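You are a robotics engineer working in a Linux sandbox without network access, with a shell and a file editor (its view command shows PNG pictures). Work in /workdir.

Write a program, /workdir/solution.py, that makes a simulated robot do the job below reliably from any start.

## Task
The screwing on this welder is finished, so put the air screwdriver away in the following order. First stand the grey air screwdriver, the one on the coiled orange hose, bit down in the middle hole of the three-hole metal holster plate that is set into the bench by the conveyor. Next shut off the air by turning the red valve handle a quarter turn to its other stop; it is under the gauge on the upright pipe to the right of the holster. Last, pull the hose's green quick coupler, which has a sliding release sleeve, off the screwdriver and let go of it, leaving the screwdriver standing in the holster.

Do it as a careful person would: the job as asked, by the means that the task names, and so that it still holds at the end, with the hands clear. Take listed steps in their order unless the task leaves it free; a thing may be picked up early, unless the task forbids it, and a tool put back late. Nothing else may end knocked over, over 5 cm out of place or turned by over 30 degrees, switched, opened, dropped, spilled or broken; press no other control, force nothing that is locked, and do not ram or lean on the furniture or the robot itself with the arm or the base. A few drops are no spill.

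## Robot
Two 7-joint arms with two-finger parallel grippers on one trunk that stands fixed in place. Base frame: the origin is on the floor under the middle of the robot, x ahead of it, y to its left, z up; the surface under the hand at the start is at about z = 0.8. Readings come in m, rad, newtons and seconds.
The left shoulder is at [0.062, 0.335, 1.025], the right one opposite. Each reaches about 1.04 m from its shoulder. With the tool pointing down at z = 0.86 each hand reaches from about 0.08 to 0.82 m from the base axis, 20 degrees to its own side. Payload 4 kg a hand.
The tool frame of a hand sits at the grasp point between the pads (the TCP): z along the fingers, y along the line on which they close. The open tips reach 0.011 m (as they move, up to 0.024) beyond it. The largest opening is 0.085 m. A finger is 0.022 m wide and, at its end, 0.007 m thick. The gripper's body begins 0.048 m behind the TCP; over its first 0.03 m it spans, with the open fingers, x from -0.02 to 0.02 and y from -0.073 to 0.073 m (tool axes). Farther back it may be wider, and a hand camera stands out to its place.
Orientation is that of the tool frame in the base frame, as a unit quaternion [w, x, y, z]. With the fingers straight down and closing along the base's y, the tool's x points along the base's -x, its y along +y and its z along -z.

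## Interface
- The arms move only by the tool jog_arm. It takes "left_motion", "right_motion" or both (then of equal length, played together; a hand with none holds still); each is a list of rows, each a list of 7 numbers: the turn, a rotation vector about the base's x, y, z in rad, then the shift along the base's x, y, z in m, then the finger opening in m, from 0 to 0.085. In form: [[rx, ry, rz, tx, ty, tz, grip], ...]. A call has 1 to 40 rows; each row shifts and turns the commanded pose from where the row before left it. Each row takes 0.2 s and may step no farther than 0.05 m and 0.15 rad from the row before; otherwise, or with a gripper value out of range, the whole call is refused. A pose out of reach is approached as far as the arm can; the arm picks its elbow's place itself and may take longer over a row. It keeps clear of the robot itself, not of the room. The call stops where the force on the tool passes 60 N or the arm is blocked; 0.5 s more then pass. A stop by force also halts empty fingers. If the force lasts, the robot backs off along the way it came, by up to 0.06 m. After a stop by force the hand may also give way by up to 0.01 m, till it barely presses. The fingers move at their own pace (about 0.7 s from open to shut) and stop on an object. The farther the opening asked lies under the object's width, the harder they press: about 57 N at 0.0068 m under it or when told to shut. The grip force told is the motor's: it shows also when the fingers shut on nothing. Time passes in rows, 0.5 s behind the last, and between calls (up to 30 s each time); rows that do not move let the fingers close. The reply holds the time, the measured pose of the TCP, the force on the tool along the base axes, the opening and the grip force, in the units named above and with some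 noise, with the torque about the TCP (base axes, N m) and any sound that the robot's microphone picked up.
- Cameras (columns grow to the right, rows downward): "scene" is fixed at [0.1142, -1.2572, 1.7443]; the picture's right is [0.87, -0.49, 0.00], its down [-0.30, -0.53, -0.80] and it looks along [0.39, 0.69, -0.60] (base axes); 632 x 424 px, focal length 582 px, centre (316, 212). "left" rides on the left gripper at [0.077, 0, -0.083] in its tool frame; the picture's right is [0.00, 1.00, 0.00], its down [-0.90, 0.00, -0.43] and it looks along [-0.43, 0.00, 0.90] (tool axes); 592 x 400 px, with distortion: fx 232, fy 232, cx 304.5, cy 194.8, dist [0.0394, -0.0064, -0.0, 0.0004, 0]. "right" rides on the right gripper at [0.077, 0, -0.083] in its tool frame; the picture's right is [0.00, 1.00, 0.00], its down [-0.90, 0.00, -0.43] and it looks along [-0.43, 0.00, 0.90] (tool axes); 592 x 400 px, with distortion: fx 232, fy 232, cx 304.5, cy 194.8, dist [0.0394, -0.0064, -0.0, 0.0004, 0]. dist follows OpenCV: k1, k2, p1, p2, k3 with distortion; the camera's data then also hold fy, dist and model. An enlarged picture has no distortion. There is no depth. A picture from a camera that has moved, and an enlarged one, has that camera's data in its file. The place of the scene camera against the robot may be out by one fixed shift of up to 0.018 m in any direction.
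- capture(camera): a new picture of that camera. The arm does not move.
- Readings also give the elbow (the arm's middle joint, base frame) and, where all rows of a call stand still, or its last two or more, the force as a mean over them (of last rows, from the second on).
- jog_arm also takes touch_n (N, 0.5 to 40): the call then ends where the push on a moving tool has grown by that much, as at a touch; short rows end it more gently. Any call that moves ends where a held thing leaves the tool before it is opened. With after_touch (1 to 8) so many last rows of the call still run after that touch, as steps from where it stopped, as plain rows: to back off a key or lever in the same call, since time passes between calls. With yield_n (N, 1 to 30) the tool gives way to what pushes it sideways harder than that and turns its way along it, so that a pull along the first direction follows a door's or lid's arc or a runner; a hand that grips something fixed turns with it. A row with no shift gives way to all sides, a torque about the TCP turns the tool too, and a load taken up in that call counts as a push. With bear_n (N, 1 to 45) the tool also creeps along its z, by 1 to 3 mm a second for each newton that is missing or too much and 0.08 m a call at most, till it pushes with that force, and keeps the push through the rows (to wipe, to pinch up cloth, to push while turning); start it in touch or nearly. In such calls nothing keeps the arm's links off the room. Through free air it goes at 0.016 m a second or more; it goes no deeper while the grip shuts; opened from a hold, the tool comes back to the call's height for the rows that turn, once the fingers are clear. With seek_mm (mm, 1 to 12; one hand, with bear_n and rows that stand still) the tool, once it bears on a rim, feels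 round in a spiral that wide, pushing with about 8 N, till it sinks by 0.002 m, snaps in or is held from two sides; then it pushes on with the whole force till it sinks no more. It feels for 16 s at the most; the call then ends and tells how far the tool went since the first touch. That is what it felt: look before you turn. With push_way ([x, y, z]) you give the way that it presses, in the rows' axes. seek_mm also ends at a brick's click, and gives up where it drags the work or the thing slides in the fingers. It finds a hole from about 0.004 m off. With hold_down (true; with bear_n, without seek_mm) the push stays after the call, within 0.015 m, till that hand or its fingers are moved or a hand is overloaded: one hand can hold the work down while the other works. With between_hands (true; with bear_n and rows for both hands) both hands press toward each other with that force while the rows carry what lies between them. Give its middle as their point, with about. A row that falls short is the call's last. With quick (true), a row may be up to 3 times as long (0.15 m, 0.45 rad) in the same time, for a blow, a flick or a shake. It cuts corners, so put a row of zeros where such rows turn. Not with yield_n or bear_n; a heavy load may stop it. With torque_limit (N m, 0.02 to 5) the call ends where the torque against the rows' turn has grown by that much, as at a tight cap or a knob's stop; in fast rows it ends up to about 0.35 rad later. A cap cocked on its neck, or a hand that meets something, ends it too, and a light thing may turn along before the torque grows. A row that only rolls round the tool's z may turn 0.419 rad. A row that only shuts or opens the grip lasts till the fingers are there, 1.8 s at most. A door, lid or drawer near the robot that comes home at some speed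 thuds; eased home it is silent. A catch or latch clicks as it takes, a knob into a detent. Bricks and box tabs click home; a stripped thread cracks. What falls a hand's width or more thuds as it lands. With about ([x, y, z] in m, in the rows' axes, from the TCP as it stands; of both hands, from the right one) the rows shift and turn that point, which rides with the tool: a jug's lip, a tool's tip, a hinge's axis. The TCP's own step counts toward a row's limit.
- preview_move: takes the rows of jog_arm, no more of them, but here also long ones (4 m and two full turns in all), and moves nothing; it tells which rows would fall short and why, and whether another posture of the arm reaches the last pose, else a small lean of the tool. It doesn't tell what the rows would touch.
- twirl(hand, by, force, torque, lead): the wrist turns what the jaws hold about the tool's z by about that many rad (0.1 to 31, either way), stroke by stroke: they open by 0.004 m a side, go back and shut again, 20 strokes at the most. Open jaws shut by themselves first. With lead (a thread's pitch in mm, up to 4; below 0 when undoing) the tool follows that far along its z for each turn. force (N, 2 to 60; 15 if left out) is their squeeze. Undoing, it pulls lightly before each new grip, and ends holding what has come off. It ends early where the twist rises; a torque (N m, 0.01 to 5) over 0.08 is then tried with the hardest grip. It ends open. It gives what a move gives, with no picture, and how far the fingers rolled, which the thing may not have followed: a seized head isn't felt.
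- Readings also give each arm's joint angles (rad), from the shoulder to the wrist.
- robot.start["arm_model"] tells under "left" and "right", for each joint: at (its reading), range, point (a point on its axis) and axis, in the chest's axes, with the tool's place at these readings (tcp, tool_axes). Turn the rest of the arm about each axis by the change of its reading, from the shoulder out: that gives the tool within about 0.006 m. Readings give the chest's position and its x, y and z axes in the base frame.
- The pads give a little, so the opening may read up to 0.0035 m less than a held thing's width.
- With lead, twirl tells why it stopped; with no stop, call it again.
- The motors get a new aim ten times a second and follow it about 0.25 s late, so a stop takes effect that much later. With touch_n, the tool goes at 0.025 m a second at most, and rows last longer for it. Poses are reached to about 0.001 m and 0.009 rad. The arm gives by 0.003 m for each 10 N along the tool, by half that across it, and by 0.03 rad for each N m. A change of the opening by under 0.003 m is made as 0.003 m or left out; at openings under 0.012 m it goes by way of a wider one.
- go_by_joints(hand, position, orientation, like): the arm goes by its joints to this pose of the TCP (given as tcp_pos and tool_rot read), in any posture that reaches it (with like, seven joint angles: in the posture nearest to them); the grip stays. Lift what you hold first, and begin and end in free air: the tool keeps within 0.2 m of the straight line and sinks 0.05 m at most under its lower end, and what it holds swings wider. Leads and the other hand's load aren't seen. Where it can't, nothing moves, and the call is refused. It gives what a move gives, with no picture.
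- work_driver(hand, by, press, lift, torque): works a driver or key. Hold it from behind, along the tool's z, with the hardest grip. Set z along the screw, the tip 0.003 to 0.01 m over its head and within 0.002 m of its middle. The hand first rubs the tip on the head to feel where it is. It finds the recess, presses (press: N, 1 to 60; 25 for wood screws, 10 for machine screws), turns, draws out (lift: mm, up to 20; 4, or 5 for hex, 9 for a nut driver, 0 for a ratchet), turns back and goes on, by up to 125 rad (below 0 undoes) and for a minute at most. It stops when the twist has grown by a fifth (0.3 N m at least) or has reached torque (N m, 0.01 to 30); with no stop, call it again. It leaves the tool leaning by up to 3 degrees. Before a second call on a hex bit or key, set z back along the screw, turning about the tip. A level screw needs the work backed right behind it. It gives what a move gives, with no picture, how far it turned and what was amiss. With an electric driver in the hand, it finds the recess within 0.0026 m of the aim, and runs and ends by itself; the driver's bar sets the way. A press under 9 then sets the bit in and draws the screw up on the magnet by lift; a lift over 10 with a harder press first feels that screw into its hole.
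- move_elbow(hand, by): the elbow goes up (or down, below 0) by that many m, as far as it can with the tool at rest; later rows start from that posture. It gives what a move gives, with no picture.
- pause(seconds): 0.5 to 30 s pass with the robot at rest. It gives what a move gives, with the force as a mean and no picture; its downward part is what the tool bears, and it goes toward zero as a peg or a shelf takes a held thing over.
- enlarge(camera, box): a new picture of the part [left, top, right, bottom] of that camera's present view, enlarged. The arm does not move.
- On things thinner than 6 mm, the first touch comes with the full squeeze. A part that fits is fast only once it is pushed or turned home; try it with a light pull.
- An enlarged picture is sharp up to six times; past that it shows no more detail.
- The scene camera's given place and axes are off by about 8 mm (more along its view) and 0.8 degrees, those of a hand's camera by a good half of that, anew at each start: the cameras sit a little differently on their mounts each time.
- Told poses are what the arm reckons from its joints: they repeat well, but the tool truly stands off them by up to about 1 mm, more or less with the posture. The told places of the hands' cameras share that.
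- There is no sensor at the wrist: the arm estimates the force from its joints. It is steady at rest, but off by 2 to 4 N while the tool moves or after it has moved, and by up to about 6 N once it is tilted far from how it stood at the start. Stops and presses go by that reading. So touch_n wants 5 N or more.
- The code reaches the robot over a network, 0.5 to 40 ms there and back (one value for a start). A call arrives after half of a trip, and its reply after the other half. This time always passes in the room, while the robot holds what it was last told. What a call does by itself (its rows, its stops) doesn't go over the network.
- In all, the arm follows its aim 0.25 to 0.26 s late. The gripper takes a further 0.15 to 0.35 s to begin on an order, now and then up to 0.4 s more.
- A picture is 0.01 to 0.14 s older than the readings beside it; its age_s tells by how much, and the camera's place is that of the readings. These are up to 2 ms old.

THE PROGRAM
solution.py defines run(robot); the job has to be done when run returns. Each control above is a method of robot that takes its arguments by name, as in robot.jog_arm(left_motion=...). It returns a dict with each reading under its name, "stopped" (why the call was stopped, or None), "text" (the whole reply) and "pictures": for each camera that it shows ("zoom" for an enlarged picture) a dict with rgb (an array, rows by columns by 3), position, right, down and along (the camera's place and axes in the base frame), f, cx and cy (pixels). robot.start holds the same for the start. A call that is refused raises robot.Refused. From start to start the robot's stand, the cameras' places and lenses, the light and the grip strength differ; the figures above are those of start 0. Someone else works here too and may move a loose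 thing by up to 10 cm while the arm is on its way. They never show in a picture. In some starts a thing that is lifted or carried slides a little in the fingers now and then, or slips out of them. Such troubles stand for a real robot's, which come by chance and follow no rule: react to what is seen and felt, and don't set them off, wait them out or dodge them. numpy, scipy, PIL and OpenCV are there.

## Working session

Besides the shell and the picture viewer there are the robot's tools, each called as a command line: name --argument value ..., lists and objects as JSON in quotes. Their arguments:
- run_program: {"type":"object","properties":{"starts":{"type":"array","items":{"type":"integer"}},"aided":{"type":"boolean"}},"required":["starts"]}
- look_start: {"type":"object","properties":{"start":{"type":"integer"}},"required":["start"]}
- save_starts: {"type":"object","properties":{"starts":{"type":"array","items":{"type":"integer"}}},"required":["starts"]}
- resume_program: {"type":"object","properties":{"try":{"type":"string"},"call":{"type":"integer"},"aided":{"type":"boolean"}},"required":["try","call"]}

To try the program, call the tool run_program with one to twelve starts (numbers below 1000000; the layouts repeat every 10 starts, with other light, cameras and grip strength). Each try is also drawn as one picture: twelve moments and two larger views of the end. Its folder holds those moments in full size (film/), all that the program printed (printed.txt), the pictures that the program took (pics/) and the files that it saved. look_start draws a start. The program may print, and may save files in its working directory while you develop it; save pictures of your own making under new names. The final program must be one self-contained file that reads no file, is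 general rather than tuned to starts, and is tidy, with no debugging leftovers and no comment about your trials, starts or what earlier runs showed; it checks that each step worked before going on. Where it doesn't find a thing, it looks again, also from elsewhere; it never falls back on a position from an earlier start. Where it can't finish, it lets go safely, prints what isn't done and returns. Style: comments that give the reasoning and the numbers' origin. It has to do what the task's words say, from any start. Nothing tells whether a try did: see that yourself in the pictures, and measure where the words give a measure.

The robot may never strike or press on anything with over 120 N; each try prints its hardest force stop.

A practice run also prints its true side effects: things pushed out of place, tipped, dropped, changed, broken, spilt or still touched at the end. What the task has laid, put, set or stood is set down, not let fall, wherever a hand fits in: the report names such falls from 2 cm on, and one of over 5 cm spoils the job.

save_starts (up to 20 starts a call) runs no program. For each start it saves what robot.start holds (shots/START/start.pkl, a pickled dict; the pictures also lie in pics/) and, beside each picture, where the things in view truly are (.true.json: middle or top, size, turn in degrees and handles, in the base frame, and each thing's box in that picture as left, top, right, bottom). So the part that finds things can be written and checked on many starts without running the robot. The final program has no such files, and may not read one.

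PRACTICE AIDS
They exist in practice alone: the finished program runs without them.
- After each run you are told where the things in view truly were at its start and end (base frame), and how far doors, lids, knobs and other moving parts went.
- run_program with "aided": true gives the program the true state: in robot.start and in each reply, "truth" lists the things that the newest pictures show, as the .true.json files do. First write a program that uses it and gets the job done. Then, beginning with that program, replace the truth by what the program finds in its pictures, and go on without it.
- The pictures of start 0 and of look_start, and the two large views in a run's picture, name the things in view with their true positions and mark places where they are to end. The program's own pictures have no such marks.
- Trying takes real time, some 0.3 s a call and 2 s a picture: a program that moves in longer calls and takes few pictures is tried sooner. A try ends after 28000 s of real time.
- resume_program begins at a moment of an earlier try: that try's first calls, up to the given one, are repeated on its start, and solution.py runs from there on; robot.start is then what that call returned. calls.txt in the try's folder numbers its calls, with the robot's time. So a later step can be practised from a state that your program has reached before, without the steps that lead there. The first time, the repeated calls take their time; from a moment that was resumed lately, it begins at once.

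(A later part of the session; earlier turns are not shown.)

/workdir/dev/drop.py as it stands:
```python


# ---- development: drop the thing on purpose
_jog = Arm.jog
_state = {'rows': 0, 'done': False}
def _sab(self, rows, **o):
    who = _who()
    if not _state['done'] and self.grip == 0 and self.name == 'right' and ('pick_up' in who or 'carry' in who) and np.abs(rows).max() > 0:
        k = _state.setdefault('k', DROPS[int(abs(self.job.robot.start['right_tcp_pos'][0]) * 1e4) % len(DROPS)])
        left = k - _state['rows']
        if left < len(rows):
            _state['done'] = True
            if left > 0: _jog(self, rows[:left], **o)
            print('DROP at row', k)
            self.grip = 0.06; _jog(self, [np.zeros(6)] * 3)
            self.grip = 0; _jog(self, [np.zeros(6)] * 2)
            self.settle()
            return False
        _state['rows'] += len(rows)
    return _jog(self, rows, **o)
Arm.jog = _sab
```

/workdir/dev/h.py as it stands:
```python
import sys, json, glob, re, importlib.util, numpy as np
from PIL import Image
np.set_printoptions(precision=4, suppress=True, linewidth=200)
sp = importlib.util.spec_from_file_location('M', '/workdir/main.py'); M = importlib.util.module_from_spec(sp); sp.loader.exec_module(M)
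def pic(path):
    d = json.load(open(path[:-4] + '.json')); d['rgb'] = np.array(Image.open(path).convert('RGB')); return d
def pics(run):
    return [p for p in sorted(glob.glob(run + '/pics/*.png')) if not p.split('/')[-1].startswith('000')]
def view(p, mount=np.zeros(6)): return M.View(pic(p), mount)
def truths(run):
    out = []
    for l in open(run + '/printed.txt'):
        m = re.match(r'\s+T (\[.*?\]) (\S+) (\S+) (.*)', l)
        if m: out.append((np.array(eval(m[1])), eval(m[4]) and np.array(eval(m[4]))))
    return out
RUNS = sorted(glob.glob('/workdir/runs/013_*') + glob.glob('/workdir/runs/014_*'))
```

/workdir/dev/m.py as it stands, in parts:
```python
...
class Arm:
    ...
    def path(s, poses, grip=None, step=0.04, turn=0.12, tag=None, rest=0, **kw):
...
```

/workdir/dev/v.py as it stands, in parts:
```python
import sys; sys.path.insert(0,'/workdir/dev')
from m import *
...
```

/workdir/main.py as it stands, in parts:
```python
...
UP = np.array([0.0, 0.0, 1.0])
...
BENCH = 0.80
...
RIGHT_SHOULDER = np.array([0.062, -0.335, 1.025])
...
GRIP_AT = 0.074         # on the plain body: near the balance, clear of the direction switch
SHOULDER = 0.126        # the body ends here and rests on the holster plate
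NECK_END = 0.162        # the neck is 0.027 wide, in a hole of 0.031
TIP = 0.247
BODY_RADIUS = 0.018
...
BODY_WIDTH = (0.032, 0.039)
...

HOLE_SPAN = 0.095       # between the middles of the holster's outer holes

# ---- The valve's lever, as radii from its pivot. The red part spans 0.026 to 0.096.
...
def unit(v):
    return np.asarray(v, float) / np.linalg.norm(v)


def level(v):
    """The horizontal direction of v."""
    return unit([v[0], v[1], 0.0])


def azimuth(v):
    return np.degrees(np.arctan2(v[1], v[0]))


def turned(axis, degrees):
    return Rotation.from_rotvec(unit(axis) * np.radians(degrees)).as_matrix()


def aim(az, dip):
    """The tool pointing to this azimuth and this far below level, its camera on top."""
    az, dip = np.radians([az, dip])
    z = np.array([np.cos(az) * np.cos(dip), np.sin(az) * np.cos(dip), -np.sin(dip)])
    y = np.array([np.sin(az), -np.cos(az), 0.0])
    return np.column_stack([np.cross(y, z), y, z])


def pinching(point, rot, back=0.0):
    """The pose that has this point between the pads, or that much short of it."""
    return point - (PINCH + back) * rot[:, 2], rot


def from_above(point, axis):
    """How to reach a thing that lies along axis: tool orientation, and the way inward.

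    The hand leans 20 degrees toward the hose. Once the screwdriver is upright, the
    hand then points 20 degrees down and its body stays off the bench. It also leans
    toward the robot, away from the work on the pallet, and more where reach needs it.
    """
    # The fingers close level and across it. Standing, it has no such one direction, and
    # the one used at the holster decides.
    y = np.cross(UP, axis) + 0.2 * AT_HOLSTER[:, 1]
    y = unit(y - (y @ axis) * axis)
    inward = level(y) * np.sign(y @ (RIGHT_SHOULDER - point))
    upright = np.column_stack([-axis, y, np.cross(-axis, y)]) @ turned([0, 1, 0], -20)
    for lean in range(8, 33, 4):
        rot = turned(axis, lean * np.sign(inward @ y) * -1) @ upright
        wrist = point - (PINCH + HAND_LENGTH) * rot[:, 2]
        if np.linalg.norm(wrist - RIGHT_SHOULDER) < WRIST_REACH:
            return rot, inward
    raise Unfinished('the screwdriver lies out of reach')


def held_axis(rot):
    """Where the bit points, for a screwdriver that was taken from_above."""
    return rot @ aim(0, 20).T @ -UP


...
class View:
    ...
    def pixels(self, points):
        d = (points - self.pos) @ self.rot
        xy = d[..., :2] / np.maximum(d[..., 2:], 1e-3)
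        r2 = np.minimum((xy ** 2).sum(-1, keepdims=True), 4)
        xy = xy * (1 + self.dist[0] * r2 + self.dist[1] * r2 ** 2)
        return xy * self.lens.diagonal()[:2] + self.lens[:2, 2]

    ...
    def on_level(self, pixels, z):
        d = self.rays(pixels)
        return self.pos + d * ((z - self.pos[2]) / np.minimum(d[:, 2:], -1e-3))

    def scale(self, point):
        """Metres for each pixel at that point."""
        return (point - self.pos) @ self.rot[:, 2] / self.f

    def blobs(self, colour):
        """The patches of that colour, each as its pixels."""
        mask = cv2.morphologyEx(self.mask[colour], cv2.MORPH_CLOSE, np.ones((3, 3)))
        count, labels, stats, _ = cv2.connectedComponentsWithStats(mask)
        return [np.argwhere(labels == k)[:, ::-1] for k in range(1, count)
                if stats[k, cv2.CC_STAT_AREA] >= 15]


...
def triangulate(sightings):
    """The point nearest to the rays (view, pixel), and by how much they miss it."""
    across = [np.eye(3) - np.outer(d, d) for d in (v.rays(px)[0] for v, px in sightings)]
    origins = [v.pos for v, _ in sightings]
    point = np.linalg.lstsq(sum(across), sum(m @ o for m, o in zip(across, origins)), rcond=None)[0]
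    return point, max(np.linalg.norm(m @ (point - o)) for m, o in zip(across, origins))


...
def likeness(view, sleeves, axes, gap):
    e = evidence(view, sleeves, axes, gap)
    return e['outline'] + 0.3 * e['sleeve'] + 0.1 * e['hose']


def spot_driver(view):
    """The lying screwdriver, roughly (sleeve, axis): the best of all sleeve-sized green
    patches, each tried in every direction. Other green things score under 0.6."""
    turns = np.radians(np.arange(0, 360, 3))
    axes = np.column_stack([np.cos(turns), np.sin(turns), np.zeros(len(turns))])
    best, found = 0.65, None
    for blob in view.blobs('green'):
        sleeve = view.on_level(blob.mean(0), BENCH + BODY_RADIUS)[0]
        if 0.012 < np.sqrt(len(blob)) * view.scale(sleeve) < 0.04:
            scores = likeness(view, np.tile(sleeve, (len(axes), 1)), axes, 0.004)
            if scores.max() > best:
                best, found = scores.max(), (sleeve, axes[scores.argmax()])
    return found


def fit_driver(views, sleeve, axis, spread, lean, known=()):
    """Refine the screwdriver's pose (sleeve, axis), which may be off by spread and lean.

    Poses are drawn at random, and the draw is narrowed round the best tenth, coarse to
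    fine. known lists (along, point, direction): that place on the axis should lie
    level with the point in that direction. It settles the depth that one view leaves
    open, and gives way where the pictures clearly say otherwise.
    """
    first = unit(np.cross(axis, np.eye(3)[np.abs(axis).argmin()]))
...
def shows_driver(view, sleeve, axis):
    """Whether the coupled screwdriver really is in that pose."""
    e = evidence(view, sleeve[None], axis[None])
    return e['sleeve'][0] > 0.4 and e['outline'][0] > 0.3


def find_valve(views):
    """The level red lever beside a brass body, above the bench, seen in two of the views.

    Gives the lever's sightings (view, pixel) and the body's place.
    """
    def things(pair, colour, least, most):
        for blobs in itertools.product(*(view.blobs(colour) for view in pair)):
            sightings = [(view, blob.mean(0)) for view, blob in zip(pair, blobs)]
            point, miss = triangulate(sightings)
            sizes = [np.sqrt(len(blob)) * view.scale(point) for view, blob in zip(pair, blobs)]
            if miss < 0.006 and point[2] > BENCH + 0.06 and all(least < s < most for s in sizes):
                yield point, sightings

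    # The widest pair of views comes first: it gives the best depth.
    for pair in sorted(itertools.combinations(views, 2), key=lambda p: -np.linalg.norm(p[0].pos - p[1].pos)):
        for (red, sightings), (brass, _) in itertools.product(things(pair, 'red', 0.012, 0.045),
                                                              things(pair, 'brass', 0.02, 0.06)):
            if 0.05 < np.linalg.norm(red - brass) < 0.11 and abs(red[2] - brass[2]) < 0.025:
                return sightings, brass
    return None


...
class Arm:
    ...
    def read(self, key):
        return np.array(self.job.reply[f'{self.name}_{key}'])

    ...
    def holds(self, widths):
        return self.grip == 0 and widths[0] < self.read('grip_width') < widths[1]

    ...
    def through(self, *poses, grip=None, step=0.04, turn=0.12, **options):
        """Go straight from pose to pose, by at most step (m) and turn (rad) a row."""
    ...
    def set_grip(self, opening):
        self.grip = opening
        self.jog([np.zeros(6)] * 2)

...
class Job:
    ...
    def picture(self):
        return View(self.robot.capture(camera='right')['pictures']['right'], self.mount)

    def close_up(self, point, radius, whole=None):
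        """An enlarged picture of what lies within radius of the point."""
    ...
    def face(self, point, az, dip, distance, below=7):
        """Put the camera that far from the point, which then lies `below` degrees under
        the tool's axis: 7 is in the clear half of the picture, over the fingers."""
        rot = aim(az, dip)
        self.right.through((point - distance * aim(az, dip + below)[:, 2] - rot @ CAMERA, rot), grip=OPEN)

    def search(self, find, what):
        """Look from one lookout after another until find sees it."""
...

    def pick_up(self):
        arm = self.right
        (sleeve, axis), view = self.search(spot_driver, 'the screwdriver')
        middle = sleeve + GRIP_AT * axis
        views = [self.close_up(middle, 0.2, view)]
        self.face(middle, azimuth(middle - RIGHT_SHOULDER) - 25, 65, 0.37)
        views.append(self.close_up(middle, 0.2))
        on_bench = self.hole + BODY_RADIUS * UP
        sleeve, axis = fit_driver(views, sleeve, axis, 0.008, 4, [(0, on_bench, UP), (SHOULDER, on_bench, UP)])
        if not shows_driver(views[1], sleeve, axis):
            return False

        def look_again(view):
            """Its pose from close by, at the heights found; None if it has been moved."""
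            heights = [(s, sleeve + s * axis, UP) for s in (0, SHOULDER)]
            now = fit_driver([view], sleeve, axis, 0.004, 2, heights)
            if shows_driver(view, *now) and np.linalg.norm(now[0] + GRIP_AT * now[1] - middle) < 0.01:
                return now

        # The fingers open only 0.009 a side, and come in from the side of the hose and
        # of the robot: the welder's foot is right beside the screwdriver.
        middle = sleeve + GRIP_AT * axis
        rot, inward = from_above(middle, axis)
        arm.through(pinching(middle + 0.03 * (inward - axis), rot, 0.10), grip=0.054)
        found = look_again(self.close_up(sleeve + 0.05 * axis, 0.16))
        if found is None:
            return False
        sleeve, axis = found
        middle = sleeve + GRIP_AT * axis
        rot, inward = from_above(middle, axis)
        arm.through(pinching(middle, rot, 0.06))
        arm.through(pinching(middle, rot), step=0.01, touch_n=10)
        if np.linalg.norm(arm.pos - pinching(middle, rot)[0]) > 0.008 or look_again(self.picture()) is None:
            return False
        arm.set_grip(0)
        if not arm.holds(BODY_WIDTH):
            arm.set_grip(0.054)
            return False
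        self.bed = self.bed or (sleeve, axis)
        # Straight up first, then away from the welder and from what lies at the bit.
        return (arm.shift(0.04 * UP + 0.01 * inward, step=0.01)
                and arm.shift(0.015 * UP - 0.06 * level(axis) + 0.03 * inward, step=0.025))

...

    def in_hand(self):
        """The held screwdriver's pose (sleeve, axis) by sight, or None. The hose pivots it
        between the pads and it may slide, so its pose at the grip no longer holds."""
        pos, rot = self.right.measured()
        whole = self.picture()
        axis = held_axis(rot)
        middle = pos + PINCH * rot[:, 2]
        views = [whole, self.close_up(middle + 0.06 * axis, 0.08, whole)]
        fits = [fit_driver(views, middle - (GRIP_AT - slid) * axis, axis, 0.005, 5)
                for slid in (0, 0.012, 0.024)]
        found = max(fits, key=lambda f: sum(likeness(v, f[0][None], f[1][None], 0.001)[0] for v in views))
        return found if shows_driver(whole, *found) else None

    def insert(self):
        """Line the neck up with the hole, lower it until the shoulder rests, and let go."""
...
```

```bash
cd /workdir; python - <<'EOF'
s = open('main.py').read()
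def swap(a, b, new):
    global s
    i = s.index(a); j = s.index(b, i)
    s = s[:i] + new + s[j:]
swap("    # The fingers close level and across it.", "        wrist = point", '''    # The fingers close level and across it; if it stands, as they do at the holster.
    y = np.cross(UP, axis) + 0.2 * aim(*AT_HOLSTER)[:, 1]
    y = unit(y - (y @ axis) * axis)
    side = np.sign(y @ (RIGHT_SHOULDER - point))
    square = np.column_stack([-axis, y, np.cross(y, axis)])
    for lean in range(8, 33, 4):
        rot = turned(axis, -side * lean) @ turned(y, -AT_HOLSTER[1]) @ square
''')
s = s.replace("            return rot, inward\n", "            return rot, side * level(y)\n")
s = s.replace("    return rot @ aim(0, 20).T @ -UP\n", "    return rot @ aim(*AT_HOLSTER).T @ -UP\n")
s = s.replace('''HOLE_SPAN = 0.095       # between the middles of the holster's outer holes
''', '''# ---- The holster.
HOLE_SPAN = 0.095       # between the middles of the outer holes
# The right hand's azimuth and dip there: its body stays off the bench, and its wrist
# clear of both the welder and the spare parts.
AT_HOLSTER = (-70, 20)
''')
s = s.replace('''    The hand leans 20 degrees toward the hose. Once the screwdriver is upright, the
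    hand then points 20 degrees down and its body stays off the bench. It also leans
    toward the robot, away from the work on the pallet, and more where reach needs it.
''', '''    The hand leans toward the hose by the dip it is to have at the holster. It also leans
    toward the robot, away from the work on the pallet, and more where reach needs it.
''')
swap("def spot_driver(view):", "def fit_driver(", '''def spot_driver(view):
    """The screwdriver, roughly (sleeve, axis): the best of all sleeve-sized green patches,
    each tried in every direction, lying or leaning with its neck on a hole's rim. Other
    green things score under 0.6."""
    axes = np.array([aim(az, dip)[:, 2] for dip in range(0, 91, 10) for az in range(0, 360, 3)])
    heights = BENCH + np.maximum(BODY_RADIUS, -NECK_END * axes[:, 2:])
    best, found = 0.65, None
    for blob in view.blobs('green'):
        sleeves = view.on_level(blob.mean(0), heights)
        if 0.012 < np.sqrt(len(blob)) * view.scale(sleeves[0]) < 0.05:
            scores = likeness(view, sleeves, axes, 0.004)
            if scores.max() > best:
                best, found = scores.max(), (sleeves[scores.argmax()], axes[scores.argmax()])
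    return found


''')
swap("        on_bench = self.hole + BODY_RADIUS * UP", "        if not shows_driver(views[1]", '''        # Where the two views see the sleeve says how high it is, wherever it has fallen.
        green = [min(v.blobs('green'), default=None,
                     key=lambda b: np.linalg.norm(b.mean(0) - v.pixels(sleeve))) for v in views]
        if any(blob is None for blob in green):
            return False
        sleeve, _ = triangulate([(v, blob.mean(0)) for v, blob in zip(views, green)])
        sleeve, axis = fit_driver(views, sleeve, axis, 0.008, 7)
''')
open('/tmp/main_try.py', 'w').write(s)
EOF
cat > /tmp/c.py <<'EOF'
import sys; sys.path.insert(0, '/workdir/dev')
import h, time, glob, re, importlib.util, numpy as np
sp = importlib.util.spec_from_file_location('M', '/tmp/main_try.py'); M = importlib.util.module_from_spec(sp); sp.loader.exec_module(M); h.M = M
np.set_printoptions(precision=3, suppress=True, linewidth=200)
for run in sorted(glob.glob('/workdir/runs/01[456]_*')):
    txt = open(run + '/printed.txt').read().replace('array', '')
    c = eval(re.search(r'> calibrate (.*)', txt)[1]); mount = np.r_[np.array(c[0]) / 1000, np.radians(c[1])]
    L = [l for l in txt.split('\n') if re.match(r'\s+(T |> spot)', l)]
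    P = h.pics(run); R = [p for p in P if 'right' in p]; T = h.truths(run); k = -1; last = None
    for l in L:
        if ' T ' in l: k += 1; continue
        if 'None' in l or (last is not None and np.allclose(last, T[k][0], atol=0.002)): continue
        last = T[k][0]
        if '014' not in run and T[k][0][2] == 0.819 and T[k][0][0] == 0.74: continue
        tr = [t for t in T[k:k+4] if t[1] is not None][0]
        t0 = time.time(); f = M.spot_driver(h.view(R[k], mount)); t1 = time.time() - t0
        if f is None: print(run[-11:], 'none'); continue
        views = [h.view(P[P.index(R[k + i]) + 1], mount) for i in (0, 1)]
        s, a = f
        on = np.array([0,0,c[2][2] + 0.018])
        o1 = M.fit_driver(views, s, a, 0.008, 4, [(0, on, M.UP), (0.126, on, M.UP)])
        o2 = M.fit_driver(views, s, a, 0.012, 7)
        green = [min(v.blobs('green'), default=None, key=lambda b: np.linalg.norm(b.mean(0) - v.pixels(s))) for v in views]
        s3, miss = M.triangulate([(v, b.mean(0)) for v, b in zip(views, green)])
        o3 = M.fit_driver(views, s3, a, 0.008, 7)
        e = lambda o: '%s %.0f' % (((o[0] - tr[1]) * 1000).round(), np.degrees(np.arcsin(o[1][2])))
        print(run[-11:], '%.1fs' % t1, 'true tilt %.0f' % np.degrees(np.arcsin(M.unit(tr[0] - tr[1])[2])), 'spot', e(f), '| old', e(o1), '| wide', e(o2), '| tri', e(o3), M.shows_driver(views[1], *o3))
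EOF
python /tmp/c.py
```

```text
014_start10 0.5s true tilt 1 spot [-0.  1.  0.] -0 | old [-0.  2. -1.] 0 | wide [ 1.  2. -3.] 0 | tri [ 1.  2. -3.] 0 True
014_start11 0.4s true tilt 1 spot [5. 5. 0.] -0 | old [3. 2. 5.] 0 | wide [2. 2. 5.] 0 | tri [2. 2. 5.] 0 True
014_start12 0.3s true tilt 1 spot [7. 6. 0.] -0 | old [1. 5. 1.] -1 | wide [-1.  3. 10.] -0 | tri [ 1.  5. -0.] -1 True
014_start13 0.3s true tilt 1 spot [ 1. -0.  0.] -0 | old [ 0.  0. -0.] -0 | wide [ 1.  0. -1.] 0 | tri [ 1.  0. -1.] 0 True
014_start14 0.3s true tilt 1 spot [-3.  1.  0.] -0 | old [-2.  1. -2.] -0 | wide [-2.  1. -3.] -0 | tri [-2.  1. -3.] -0 True
/014_start9 0.3s true tilt 1 spot [-1.  3.  0.] -0 | old [0. 1. 0.] -2 | wide [ 0.  1. -0.] -2 | tri [ 0.  1. -0.] -2 True
/015_start0 0.3s true tilt 1 spot [-2. -1.  0.] -0 | old [-1.  0. -2.] 1 | wide [-1.  0. -3.] 1 | tri [-1.  0. -3.] 1 True
/015_start1 0.4s true tilt 14 spot [-10.  -4.  21.] -0 | old [ 1. -0.  0.] 14 | wide [ 1. -0.  0.] 14 | tri [ 1. -0.  0.] 14 True
015_start10 0.3s true tilt 1 spot [ 2. -2.  1.] -0 | old [ 1.  1. -0.] 1 | wide [ 1.  1. -1.] 1 | tri [ 1.  1. -1.] 1 True
015_start17 0.3s true tilt 1 spot [5. 2. 0.] -0 | old [2. 2. 1.] -0 | wide [ 2.  1. -0.] 0 | tri [ 2.  1. -0.] 1 True
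/015_start8 0.3s true tilt 5 spot [ 3. -2.  2.] -0 | old [1. 1. 1.] 4 | wide [1. 1. 1.] 5 | tri [1. 1. 1.] 5 True
/016_start0 0.3s true tilt 9 spot [-11.   0.  20.] -0 | old [-1. -1. -1.] 10 | wide [-1. -0. -0.] 10 | tri [-1. -0. -0.] 10 True
016_start10 0.3s true tilt 2 spot [-11.   5.  20.] -0 | old [0. 1. 1.] 1 | wide [0. 1. 1.] 1 | tri [0. 1. 1.] 1 True
016_start10 0.4s true tilt 1 spot [1. 1. 0.] -0 | old [ 1.  1. -0.] -0 | wide [ 2.  1. -1.] -1 | tri [ 2.  1. -1.] -1 True
/016_start3 0.5s true tilt 5 spot [-12.   2.  24.] -0 | old [ 2. -1.  1.] 5 | wide [ 2. -1.  1.] 4 | tri [ 2. -1.  1.] 4 True
/016_start3 0.4s true tilt 1 spot [ 3. -1.  0.] -0 | old [ 2. -1.  1.] -0 | wide [ 2. -1.  0.] -0 | tri [ 2. -1.  0.] -0 True
/016_start8 0.3s true tilt -55 spot [ 15.  -4. -20.] -50 | old [ 5. -4. -3.] -55 | wide [ 5. -4. -3.] -55 | tri [ 2. -0.  1.] -41 True
```

```bash
cd /workdir; python - <<'EOF'
s = open('/tmp/main_try.py').read()
def swap(a, b, new):
    global s
    i = s.index(a); j = s.index(b, i)
    s = s[:i] + new + s[j:]
swap("    def pick_up(self):", "    def in_hand(self):", '''    def pick_up(self):
        arm = self.right
        (sleeve, axis), view = self.search(spot_driver, 'the screwdriver')
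        middle = sleeve + GRIP_AT * axis
        views = [self.close_up(middle, 0.2, view)]
        self.face(middle, azimuth(middle - RIGHT_SHOULDER) - 25, 65, 0.37)
        views.append(self.close_up(middle, 0.2))
        found = refit_driver(views, sleeve, axis, 0.008, 4)
        if found is None:
            return False

        # The fingers open only 0.009 a side, and come in from the side of the hose and
        # of the robot: the welder's foot is right beside the screwdriver. It is looked
        # at twice more on the way in, since someone may have moved it meanwhile.
        sleeve, axis = found
        middle = sleeve + GRIP_AT * axis
        rot, inward = from_above(middle, axis)
        arm.through(pinching(middle + 0.03 * (inward - axis), rot, 0.10), grip=0.054)
        found = refit_driver([self.close_up(sleeve + 0.05 * axis, 0.16)], sleeve, axis, 0.004, 2)
        if found is None:
            return False
        sleeve, axis = found
        middle = sleeve + GRIP_AT * axis
        rot, inward = from_above(middle, axis)
        arm.through(pinching(middle, rot, 0.06))
        arm.through(pinching(middle, rot), step=0.01, touch_n=10)
        if (np.linalg.norm(arm.pos - pinching(middle, rot)[0]) > 0.008
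                or refit_driver([self.picture()], sleeve, axis, 0.004, 2) is None):
            return False
        arm.set_grip(0)
        if not arm.holds(BODY_WIDTH):
            return False
        self.bed = self.bed or (sleeve, axis)
        # If it leans, its bit may be in a hole and is first drawn out lengthwise.
        drawn = middle + 0.12 * min(axis[2], 0) * axis
        return arm.through(pinching(drawn, rot), pinching(drawn + 0.05 * UP + 0.012 * inward, rot), step=0.01)

    def way_to_hole(self):
        """The poses in which it is carried: 30 degrees steep, then upright over the hole.

        The bit stays low and passes behind the parts tray, not over it. It is tipped
        further only over the plate: upright, it could fall between the rollers.
        """
        for tip, rot in (([0.025, 0.09, 0.065], aim(-65, 80)), ([0, 0, 0.05], aim(*AT_HOLSTER))):
            yield pinching(self.hole + tip - (TIP - GRIP_AT) * held_axis(rot), rot)

    def carry(self):
        return self.right.through(*self.way_to_hole(), step=0.025, turn=0.08)

''')
s = s.replace('''def find_valve(views):''', '''def refit_driver(views, sleeve, axis, spread, lean):
    """The pose of a screwdriver that rests about there, or None if it doesn't."""
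    heights = [(along, sleeve + along * axis, UP) for along in (0, SHOULDER)]
    found = fit_driver(views, sleeve, axis, spread, lean, heights)
    moved = np.linalg.norm(found[0] - sleeve + GRIP_AT * (found[1] - axis))
    return found if shows_driver(views[-1], *found) and moved < 4 * spread else None


def find_valve(views):''')
open('main.py', 'w').write(s)
EOF
(cat main.py dev/hook.py; echo "DROPS=[4,12,17,22,26,31,36,39]"; cat dev/drop.py) > solution.py
python - <<'EOF'
import sys; sys.path.insert(0,'/workdir/dev')
from h import *
class J: hole=np.array([0.624,-0.495,0.8])
a=M.unit([-0.39,0.92,0]); m=np.array([0.751,-0.195,0.818]); r,i=M.from_above(m,a); print(r[:,2], M.held_axis(r))
prev=M.pinching(m+0.05*M.UP+0.012*i, r)
for p,r in M.Job.way_to_hole(J):
    w=p-0.3095*r[:,2]; print('\n',p,w,np.linalg.norm(w-M.RIGHT_SHOULDER), end=' ')
    if prev: print(np.linalg.norm(p-prev[0])/0.025, np.linalg.norm(M.Rotation.from_matrix(r@prev[1].T).as_rotvec())/0.08, end='')
    prev=p,r
EOF
```

```text
[-0.0131  0.3659 -0.9305] [-0.3903  0.9207  0.    ]

 [ 0.7114 -0.5389  0.9633] [ 0.6887 -0.4902  1.2681] 0.6899067004555333 13.856936291596034 6.752756526471271
 [ 0.6201 -0.4844  1.0271] [ 0.5207 -0.2111  1.133 ] 0.48722098914214473 4.959476405876806 13.13112395158475
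```

run_program --starts '[3,10,17,8]' --aided true

```text
start 3: the program ran to its end; ended at 225 s after 115 calls; force stops 0; side effects: none; picture: runs/017_start3/film.png
truly, at the start (base frame, m): air screwdriver middle [0.74, -0.181, 0.819], turned 23.0 degrees; driver holster top [0.62, -0.495, 0.755], turned -90.0 degrees; red air valve middle [0.586, -0.703, 0.94], turned to 90.0 degrees (shut 0.0, open 90.0); green quick coupler middle [0.787, -0.28, 0.818], turned 23.0 degrees; first spare panel lamp wire connector middle [0.26, -0.588, 1.009], turned -117.0 degrees; first spare panel arc force wire connector middle [0.277, -0.635, 1.054], turned -136.0 degrees; first spare panel lamp twisted wires middle [0.257, -0.622, 1.002]; first spare panel arc force twisted wires middle [0.265, -0.65, 1.018]; current twisted wires middle [0.82, -0.128, 1.015]; current knob middle [0.787, -0.146, 0.96], turned to 0.0 degrees (shut -135.0, open 135.0); lamp wire connector middle [0.845, -0.048, 1.009], turned -113.0 degrees; first spare panel current twisted wires middle [0.231, -0.666, 1.015]; lamp twisted wires middle [0.843, -0.082, 1.002]; current wire connector middle [0.819, -0.164, 1.022], turned -105.0 degrees; first spare panel meter twisted wires middle [0.29, -0.71, 1.044]; arc force wire connector middle [0.865, -0.094, 1.054], turned -132.0 degrees
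truly, at the end (base frame, m): air screwdriver middle [0.622, -0.498, 0.835], turned 105.0 degrees; driver holster top [0.62, -0.495, 0.755], turned -90.0 degrees; red air valve middle [0.586, -0.75, 0.987], turned to 0.0 degrees (shut 0.0, open 90.0); green quick coupler middle [0.766, -0.235, 0.813], turned -18.0 degrees; brass nut middle [0.54, 0.33, 0.807], turned -80.0 degrees; hex bolt middle [0.545, 0.345, 0.808], turned -109.0 degrees; hex bolt middle [0.56, 0.325, 0.808], turned -74.0 degrees; red bolt tray middle [0.569, 0.338, 0.811], turned -91.0 degrees; hex bolt middle [0.58, 0.346, 0.808], turned 155.0 degrees; brass nut middle [0.569, 0.353, 0.807], turned 172.0 degrees; hex bolt middle [0.595, 0.335, 0.808], turned 149.0 degrees; spade terminal middle [0.607, 0.263, 0.803], turned 135.0 degrees; driver direction switch middle [0.619, -0.471, 0.89], turned to 0.0 degrees (shut 0.0, open 90.0); bare chassis fan rotor middle [0.434, -0.626, 0.923], turned to -0.0 degrees (shut 0.0, open 360.0); sleeved lead connector middle [0.611, 0.189, 0.803], turned 163.0 degrees; fan rotor middle [0.806, 0.173, 0.923], turned to -0.0 degrees (shut 0.0, open 360.0)
truly, parts that move: red air valve turns from 0 (shut) to 90 (open) degrees: 90 at the start, -0 to 90 on the way, 0 at the end; current knob turns from -135 (shut) to 135 (open) degrees: 0 at the start, 0 to 0 on the way, -0 at the end; bare chassis fan rotor turns from 0 (shut) to 360 (open) degrees: -0 at the start, -0 to -0 on the way, -0 at the end; fan rotor turns from 0 (shut) to 360 (open) degrees: -0 at the start, -0 to -0 on the way, -0 at the end; bare chassis breaker toggle turns from -25 (shut) to 25 (open) degrees: -25 at the start, -25 to -25 on the way, -25 at the end; right pallet stop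 turns from 0 (shut) to 175 (open) degrees: -0 at the start, -0 to -0 on the way, -0 at the end; driver direction switch turns from 0 (shut) to 90 (open) degrees: 0 at the start, 0 to 0 on the way, 0 at the end; coupler sleeve slides from 0 (shut) to 4 (open) mm: -0 at the start, -0 to 4 on the way, -0 at the end

start 10: the program ran to its end; ended at 85 s after 50 calls; force stops 0; side effects: none; picture: runs/017_start10/film.png
truly, at the start (base frame, m): air screwdriver middle [0.74, -0.181, 0.819], turned 23.0 degrees; driver holster top [0.62, -0.495, 0.755], turned -90.0 degrees; red air valve middle [0.586, -0.703, 0.94], turned to 90.0 degrees (shut 0.0, open 90.0); green quick coupler middle [0.788, -0.28, 0.818], turned 23.0 degrees; first spare panel lamp wire connector middle [0.26, -0.588, 1.009], turned -117.0 degrees; first spare panel arc force wire connector middle [0.278, -0.635, 1.054], turned -136.0 degrees; first spare panel lamp twisted wires middle [0.257, -0.622, 1.002]; first spare panel arc force twisted wires middle [0.265, -0.649, 1.018]; first spare panel current twisted wires middle [0.231, -0.666, 1.015]; first spare panel meter twisted wires middle [0.29, -0.71, 1.044]; bare chassis fan rotor middle [0.434, -0.626, 0.923], turned to -0.0 degrees (shut 0.0, open 360.0); first spare panel current wire connector middle [0.227, -0.702, 1.022], turned -109.0 degrees; first spare panel arc force knob middle [0.264, -0.682, 0.96], turned to 0.0 degrees (shut -135.0, open 135.0); first spare panel current knob middle [0.197, -0.682, 0.96], turned to 0.0 degrees (shut -135.0, open 135.0); hex bolt middle [0.545, 0.345, 0.808], turned -109.0 degrees; brass nut middle [0.54, 0.33, 0.807], turned -80.0 degrees
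truly, at the end (base frame, m): air screwdriver middle [0.774, -0.601, 0.422], turned 29.0 degrees; driver holster top [0.62, -0.495, 0.755], turned -90.0 degrees; red air valve middle [0.586, -0.703, 0.94], turned to 90.0 degrees (shut 0.0, open 90.0); green quick coupler middle [0.709, -0.599, 0.511], turned 29.0 degrees; first spare panel lamp wire connector middle [0.26, -0.588, 1.009], turned -117.0 degrees; first spare panel arc force wire connector middle [0.278, -0.635, 1.054], turned -136.0 degrees; brass nut middle [0.54, 0.33, 0.807], turned -80.0 degrees; hex bolt middle [0.545, 0.345, 0.808], turned -109.0 degrees; hex bolt middle [0.56, 0.325, 0.808], turned -74.0 degrees; red bolt tray middle [0.569, 0.338, 0.811], turned -91.0 degrees; hex bolt middle [0.58, 0.346, 0.808], turned 155.0 degrees; brass nut middle [0.569, 0.353, 0.807], turned 172.0 degrees; first spare panel lamp twisted wires middle [0.257, -0.622, 1.002]; hex bolt middle [0.595, 0.335, 0.808], turned 149.0 degrees; first spare panel arc force twisted wires middle [0.265, -0.649, 1.018]; spade terminal middle [0.608, 0.262, 0.803], turned 134.0 degrees
truly, parts that move: red air valve turns from 0 (shut) to 90 (open) degrees: 90 at the start, 90 to 90 on the way, 90 at the end; bare chassis fan rotor turns from 0 (shut) to 360 (open) degrees: -0 at the start, -0 to -0 on the way, -0 at the end; first spare panel arc force knob turns from -135 (shut) to 135 (open) degrees: 0 at the start, 0 to 0 on the way, 0 at the end; first spare panel current knob turns from -135 (shut) to 135 (open) degrees: 0 at the start, 0 to 0 on the way, 0 at the end; bare chassis breaker toggle turns from -25 (shut) to 25 (open) degrees: -25 at the start, -25 to -25 on the way, -25 at the end; right pallet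 stop turns from 0 (shut) to 175 (open) degrees: -0 at the start, -0 to -0 on the way, -0 at the end; driver direction switch turns from 0 (shut) to 90 (open) degrees: 0 at the start, 0 to 0 on the way, 0 at the end; coupler sleeve slides from 0 (shut) to 4 (open) mm: -0 at the start, -0 to -0 on the way, -0 at the end

start 17: the program ran to its end; ended at 85 s after 46 calls; force stops 0; side effects: none; picture: runs/017_start17/film.png
truly, at the start (base frame, m): air screwdriver middle [0.74, -0.081, 0.819], turned 23.0 degrees; driver holster top [0.62, -0.395, 0.755], turned -90.0 degrees; red air valve middle [0.586, -0.603, 0.94], turned to 90.0 degrees (shut 0.0, open 90.0); green quick coupler middle [0.788, -0.18, 0.818], turned 23.0 degrees; first spare panel arc force wire connector middle [0.278, -0.535, 1.054], turned -136.0 degrees; first spare panel lamp wire connector middle [0.26, -0.488, 1.009], turned -117.0 degrees; first spare panel arc force twisted wires middle [0.265, -0.549, 1.018]; first spare panel lamp twisted wires middle [0.257, -0.522, 1.002]; first spare panel meter twisted wires middle [0.29, -0.61, 1.044]; first spare panel current twisted wires middle [0.231, -0.566, 1.015]; first spare panel current wire connector middle [0.227, -0.602, 1.022], turned -109.0 degrees; first spare panel arc force knob middle [0.264, -0.582, 0.96], turned to 0.0 degrees (shut -135.0, open 135.0); first spare panel meter wire connector middle [0.367, -0.687, 1.06], turned 164.0 degrees; first spare panel current knob middle [0.197, -0.582, 0.96], turned to 0.0 degrees (shut -135.0, open 135.0); bare chassis fan rotor middle [0.434, -0.526, 0.923], turned to -0.0 degrees (shut 0.0, open 360.0); front panel middle [0.23, -0.562, 0.905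], turned -90.0 degrees
truly, at the end (base frame, m): air screwdriver middle [0.749, -0.458, 0.808], turned 26.0 degrees; driver holster top [0.62, -0.395, 0.755], turned -90.0 degrees; red air valve middle [0.586, -0.603, 0.94], turned to 90.0 degrees (shut 0.0, open 90.0); green quick coupler middle [0.852, -0.493, 0.795], turned 27.0 degrees; first spare panel arc force wire connector middle [0.278, -0.535, 1.054], turned -136.0 degrees; first spare panel lamp wire connector middle [0.26, -0.488, 1.009], turned -117.0 degrees; first spare panel lamp twisted wires middle [0.257, -0.522, 1.002]; first spare panel arc force twisted wires middle [0.265, -0.549, 1.018]; first spare panel meter twisted wires middle [0.29, -0.61, 1.044]; bare chassis fan rotor middle [0.434, -0.526, 0.923], turned to -0.0 degrees (shut 0.0, open 360.0); first spare panel current twisted wires middle [0.231, -0.566, 1.015]; gauge needle middle [0.588, -0.644, 1.079], turned to 162.0 degrees (shut 0.0, open 163.0); first spare panel current wire connector middle [0.227, -0.602, 1.022], turned -109.0 degrees; first spare panel meter wire connector middle [0.367, -0.687, 1.06], turned 164.0 degrees; first spare panel arc force knob middle [0.264, -0.582, 0.96], turned to 0.0 degrees (shut -135.0, open 135.0); sleeved lead connector middle [0.612, 0.29, 0.803], turned 162.0 degrees
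truly, parts that move: red air valve turns from 0 (shut) to 90 (open) degrees: 90 at the start, 90 to 90 on the way, 90 at the end; first spare panel arc force knob turns from -135 (shut) to 135 (open) degrees: 0 at the start, 0 to 0 on the way, 0 at the end; first spare panel current knob turns from -135 (shut) to 135 (open) degrees: 0 at the start, 0 to 0 on the way, 0 at the end; bare chassis fan rotor turns from 0 (shut) to 360 (open) degrees: -0 at the start, -0 to -0 on the way, -0 at the end; gauge needle turns from 0 (shut) to 163 (open) degrees: 162 at the start, 162 to 162 on the way, 162 at the end; bare chassis breaker toggle turns from -25 (shut) to 25 (open) degrees: -25 at the start, -25 to -25 on the way, -25 at the end; right pallet stop turns from 0 (shut) to 175 (open) degrees: -0 at the start, -0 to -0 on the way, -0 at the end; driver direction switch turns from 0 (shut) to 90 (open) degrees: 0 at the start, 0 to 2 on the way, 1.8 at the end

start 8: the program ran to its end; ended at 83 s after 46 calls; force stops 0; side effects: driver was dropped, not set down; picture: runs/017_start8/film.png
truly, at the start (base frame, m): air screwdriver middle [0.74, -0.131, 0.819], turned 23.0 degrees; driver holster top [0.62, -0.445, 0.755], turned -90.0 degrees; red air valve middle [0.586, -0.653, 0.94], turned to 90.0 degrees (shut 0.0, open 90.0); green quick coupler middle [0.787, -0.23, 0.818], turned 23.0 degrees; first spare panel arc force wire connector middle [0.277, -0.585, 1.054], turned -136.0 degrees; first spare panel lamp wire connector middle [0.26, -0.538, 1.009], turned -117.0 degrees; first spare panel lamp twisted wires middle [0.257, -0.572, 1.002]; first spare panel arc force twisted wires middle [0.265, -0.6, 1.018]; first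 spare panel meter twisted wires middle [0.29, -0.66, 1.044]; first spare panel current twisted wires middle [0.231, -0.616, 1.015]; first spare panel current wire connector middle [0.227, -0.652, 1.022], turned -109.0 degrees; bare chassis fan rotor middle [0.434, -0.576, 0.923], turned to -0.0 degrees (shut 0.0, open 360.0); brass nut middle [0.54, 0.38, 0.807], turned -80.0 degrees; hex bolt middle [0.545, 0.395, 0.808], turned -109.0 degrees; first spare panel meter wire connector middle [0.367, -0.737, 1.06], turned 164.0 degrees; hex bolt middle [0.56, 0.375, 0.808], turned -74.0 degrees
truly, at the end (base frame, m): air screwdriver middle [0.759, -0.429, 0.799], turned 1.0 degrees; driver holster top [0.62, -0.445, 0.755], turned -90.0 degrees; red air valve middle [0.586, -0.653, 0.94], turned to 90.0 degrees (shut 0.0, open 90.0); green quick coupler middle [0.847, -0.493, 0.786], turned 2.0 degrees; first spare panel arc force wire connector middle [0.277, -0.585, 1.054], turned -136.0 degrees; first spare panel lamp wire connector middle [0.26, -0.538, 1.009], turned -117.0 degrees; first spare panel lamp twisted wires middle [0.257, -0.572, 1.002]; first spare panel arc force twisted wires middle [0.265, -0.6, 1.018]; bare chassis fan rotor middle [0.434, -0.576, 0.923], turned to -0.0 degrees (shut 0.0, open 360.0); first spare panel meter twisted wires middle [0.29, -0.66, 1.044]; brass nut middle [0.54, 0.38, 0.807], turned -80.0 degrees; hex bolt middle [0.56, 0.375, 0.808], turned -74.0 degrees; hex bolt middle [0.545, 0.395, 0.808], turned -109.0 degrees; red bolt tray middle [0.569, 0.388, 0.811], turned -91.0 degrees; hex bolt middle [0.58, 0.396, 0.808], turned 155.0 degrees; hex bolt middle [0.595, 0.385, 0.808], turned 149.0 degrees
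truly, parts that move: red air valve turns from 0 (shut) to 90 (open) degrees: 90 at the start, 90 to 90 on the way, 90 at the end; bare chassis fan rotor turns from 0 (shut) to 360 (open) degrees: -0 at the start, -0 to -0 on the way, -0 at the end; gauge needle turns from 0 (shut) to 163 (open) degrees: 162 at the start, 162 to 162 on the way, 162 at the end; bare chassis breaker toggle turns from -25 (shut) to 25 (open) degrees: -25 at the start, -25 to -25 on the way, -25 at the end; right pallet stop turns from 0 (shut) to 175 (open) degrees: -0 at the start, -0 to -0 on the way, -0 at the end; coupler sleeve slides from 0 (shut) to 4 (open) mm: -0 at the start, -0 to -0 on the way, -0 at the end; driver direction switch turns from 0 (shut) to 90 (open) degrees: 0 at the start, 0 to 0.1 on the way, 0.1 at the end; current knob turns from -135 (shut) to 135 (open) degrees: 0 at the start, 0 to 0 on the way, 0 at the end
```

```bash
cd /workdir; python - <<'EOF'
s = open('main.py').read()
def swap(a, b, new):
    global s
    i = s.index(a); j = s.index(b, i)
    s = s[:i] + new + s[j:]
swap("    def way_to_hole(self):", "    def carry(self):", '''    def way_to_hole(self):
        """The poses in which it is carried: level, 30 degrees steep, upright over the hole.

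        It goes low and along the conveyor's rail, so the bit passes behind the parts
        tray, not over it. It is tipped up only once its weight is over the bench:
        upright, it could fall between the rollers.
        """
        for tip, rot in (([0.06, 0.29, 0.06], aim(-85, 110)), ([0.035, 0.17, 0.06], aim(-90, 80)),
                         ([0, 0, 0.05], aim(*AT_HOLSTER))):
            yield pinching(self.hole + tip - (TIP - GRIP_AT) * held_axis(rot), rot)

''')
open('main.py', 'w').write(s)
EOF
(cat main.py dev/hook.py; echo "DROPS=[4,12,17,22,26,31,36,39]"; cat dev/drop.py; echo "Job.shut_valve = Job.uncouple = lambda s: None") > solution.py;  for s in 10 17 8; do sed -E "s/holster_driver\///; s/'//g; s/ +/ /g; s/array//g" runs/017_start$s/printed.txt | sed -n '/DROP/,/Done: standing/p' | grep -E "^ T|fit_dr|DROP|spot|Stopped" | cut -c1-150 | uniq | head -7; done
```

```text
DROP at row 22
 T [0.774, -0.601, 0.422] 29.0 37 None
 > spot_driver None
 T [0.774, -0.601, 0.422] 29.0 37 None
 > spot_driver None
 T [0.774, -0.601, 0.422] 29.0 37 None
 > spot_driver None
DROP at row 26
 T [0.749, -0.458, 0.808] 26.0 97 None
 > spot_driver (([ 0.8299, -0.4847, 0.818 ]), ([-0.9336, 0.3584, -0. ]))
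 T [0.749, -0.458, 0.808] 26.0 97 [0.835, -0.487, 0.797]
 > fit_driver (([ 0.833 , -0.4848, 0.8035]), ([-53.1, 20.6, 6.5]), [{o: 0.56, b: 0.45, s: 0.72, h: 0.96}, {o: 0.55, b: 0.55, s: 0.87, h: 1.0}])
Stopped: the screwdriver lies out of reach. Not done: standing the screwdriver in the holster; shutting off the air; pulling off the coupler.
DROP at row 31
 T [0.759, -0.429, 0.799] 1.0 97 None
 > spot_driver (([ 0.816, -0.477, 0.818]), ([-0.7771, 0.6293, -0. ]))
 T [0.759, -0.429, 0.799] 1.0 97 None
 > fit_driver (([ 0.8339, -0.4808, 0.787 ]), ([-44.5, 35.6, 5.9]), [{o: 0.56, b: 0.55, s: 0.86, h: 0.93}, {o: 0.59, b: 0.59, s: 0.88, h: 0.98}])
Stopped: the screwdriver lies out of reach. Not done: standing the screwdriver in the holster; shutting off the air; pulling off the coupler.
```

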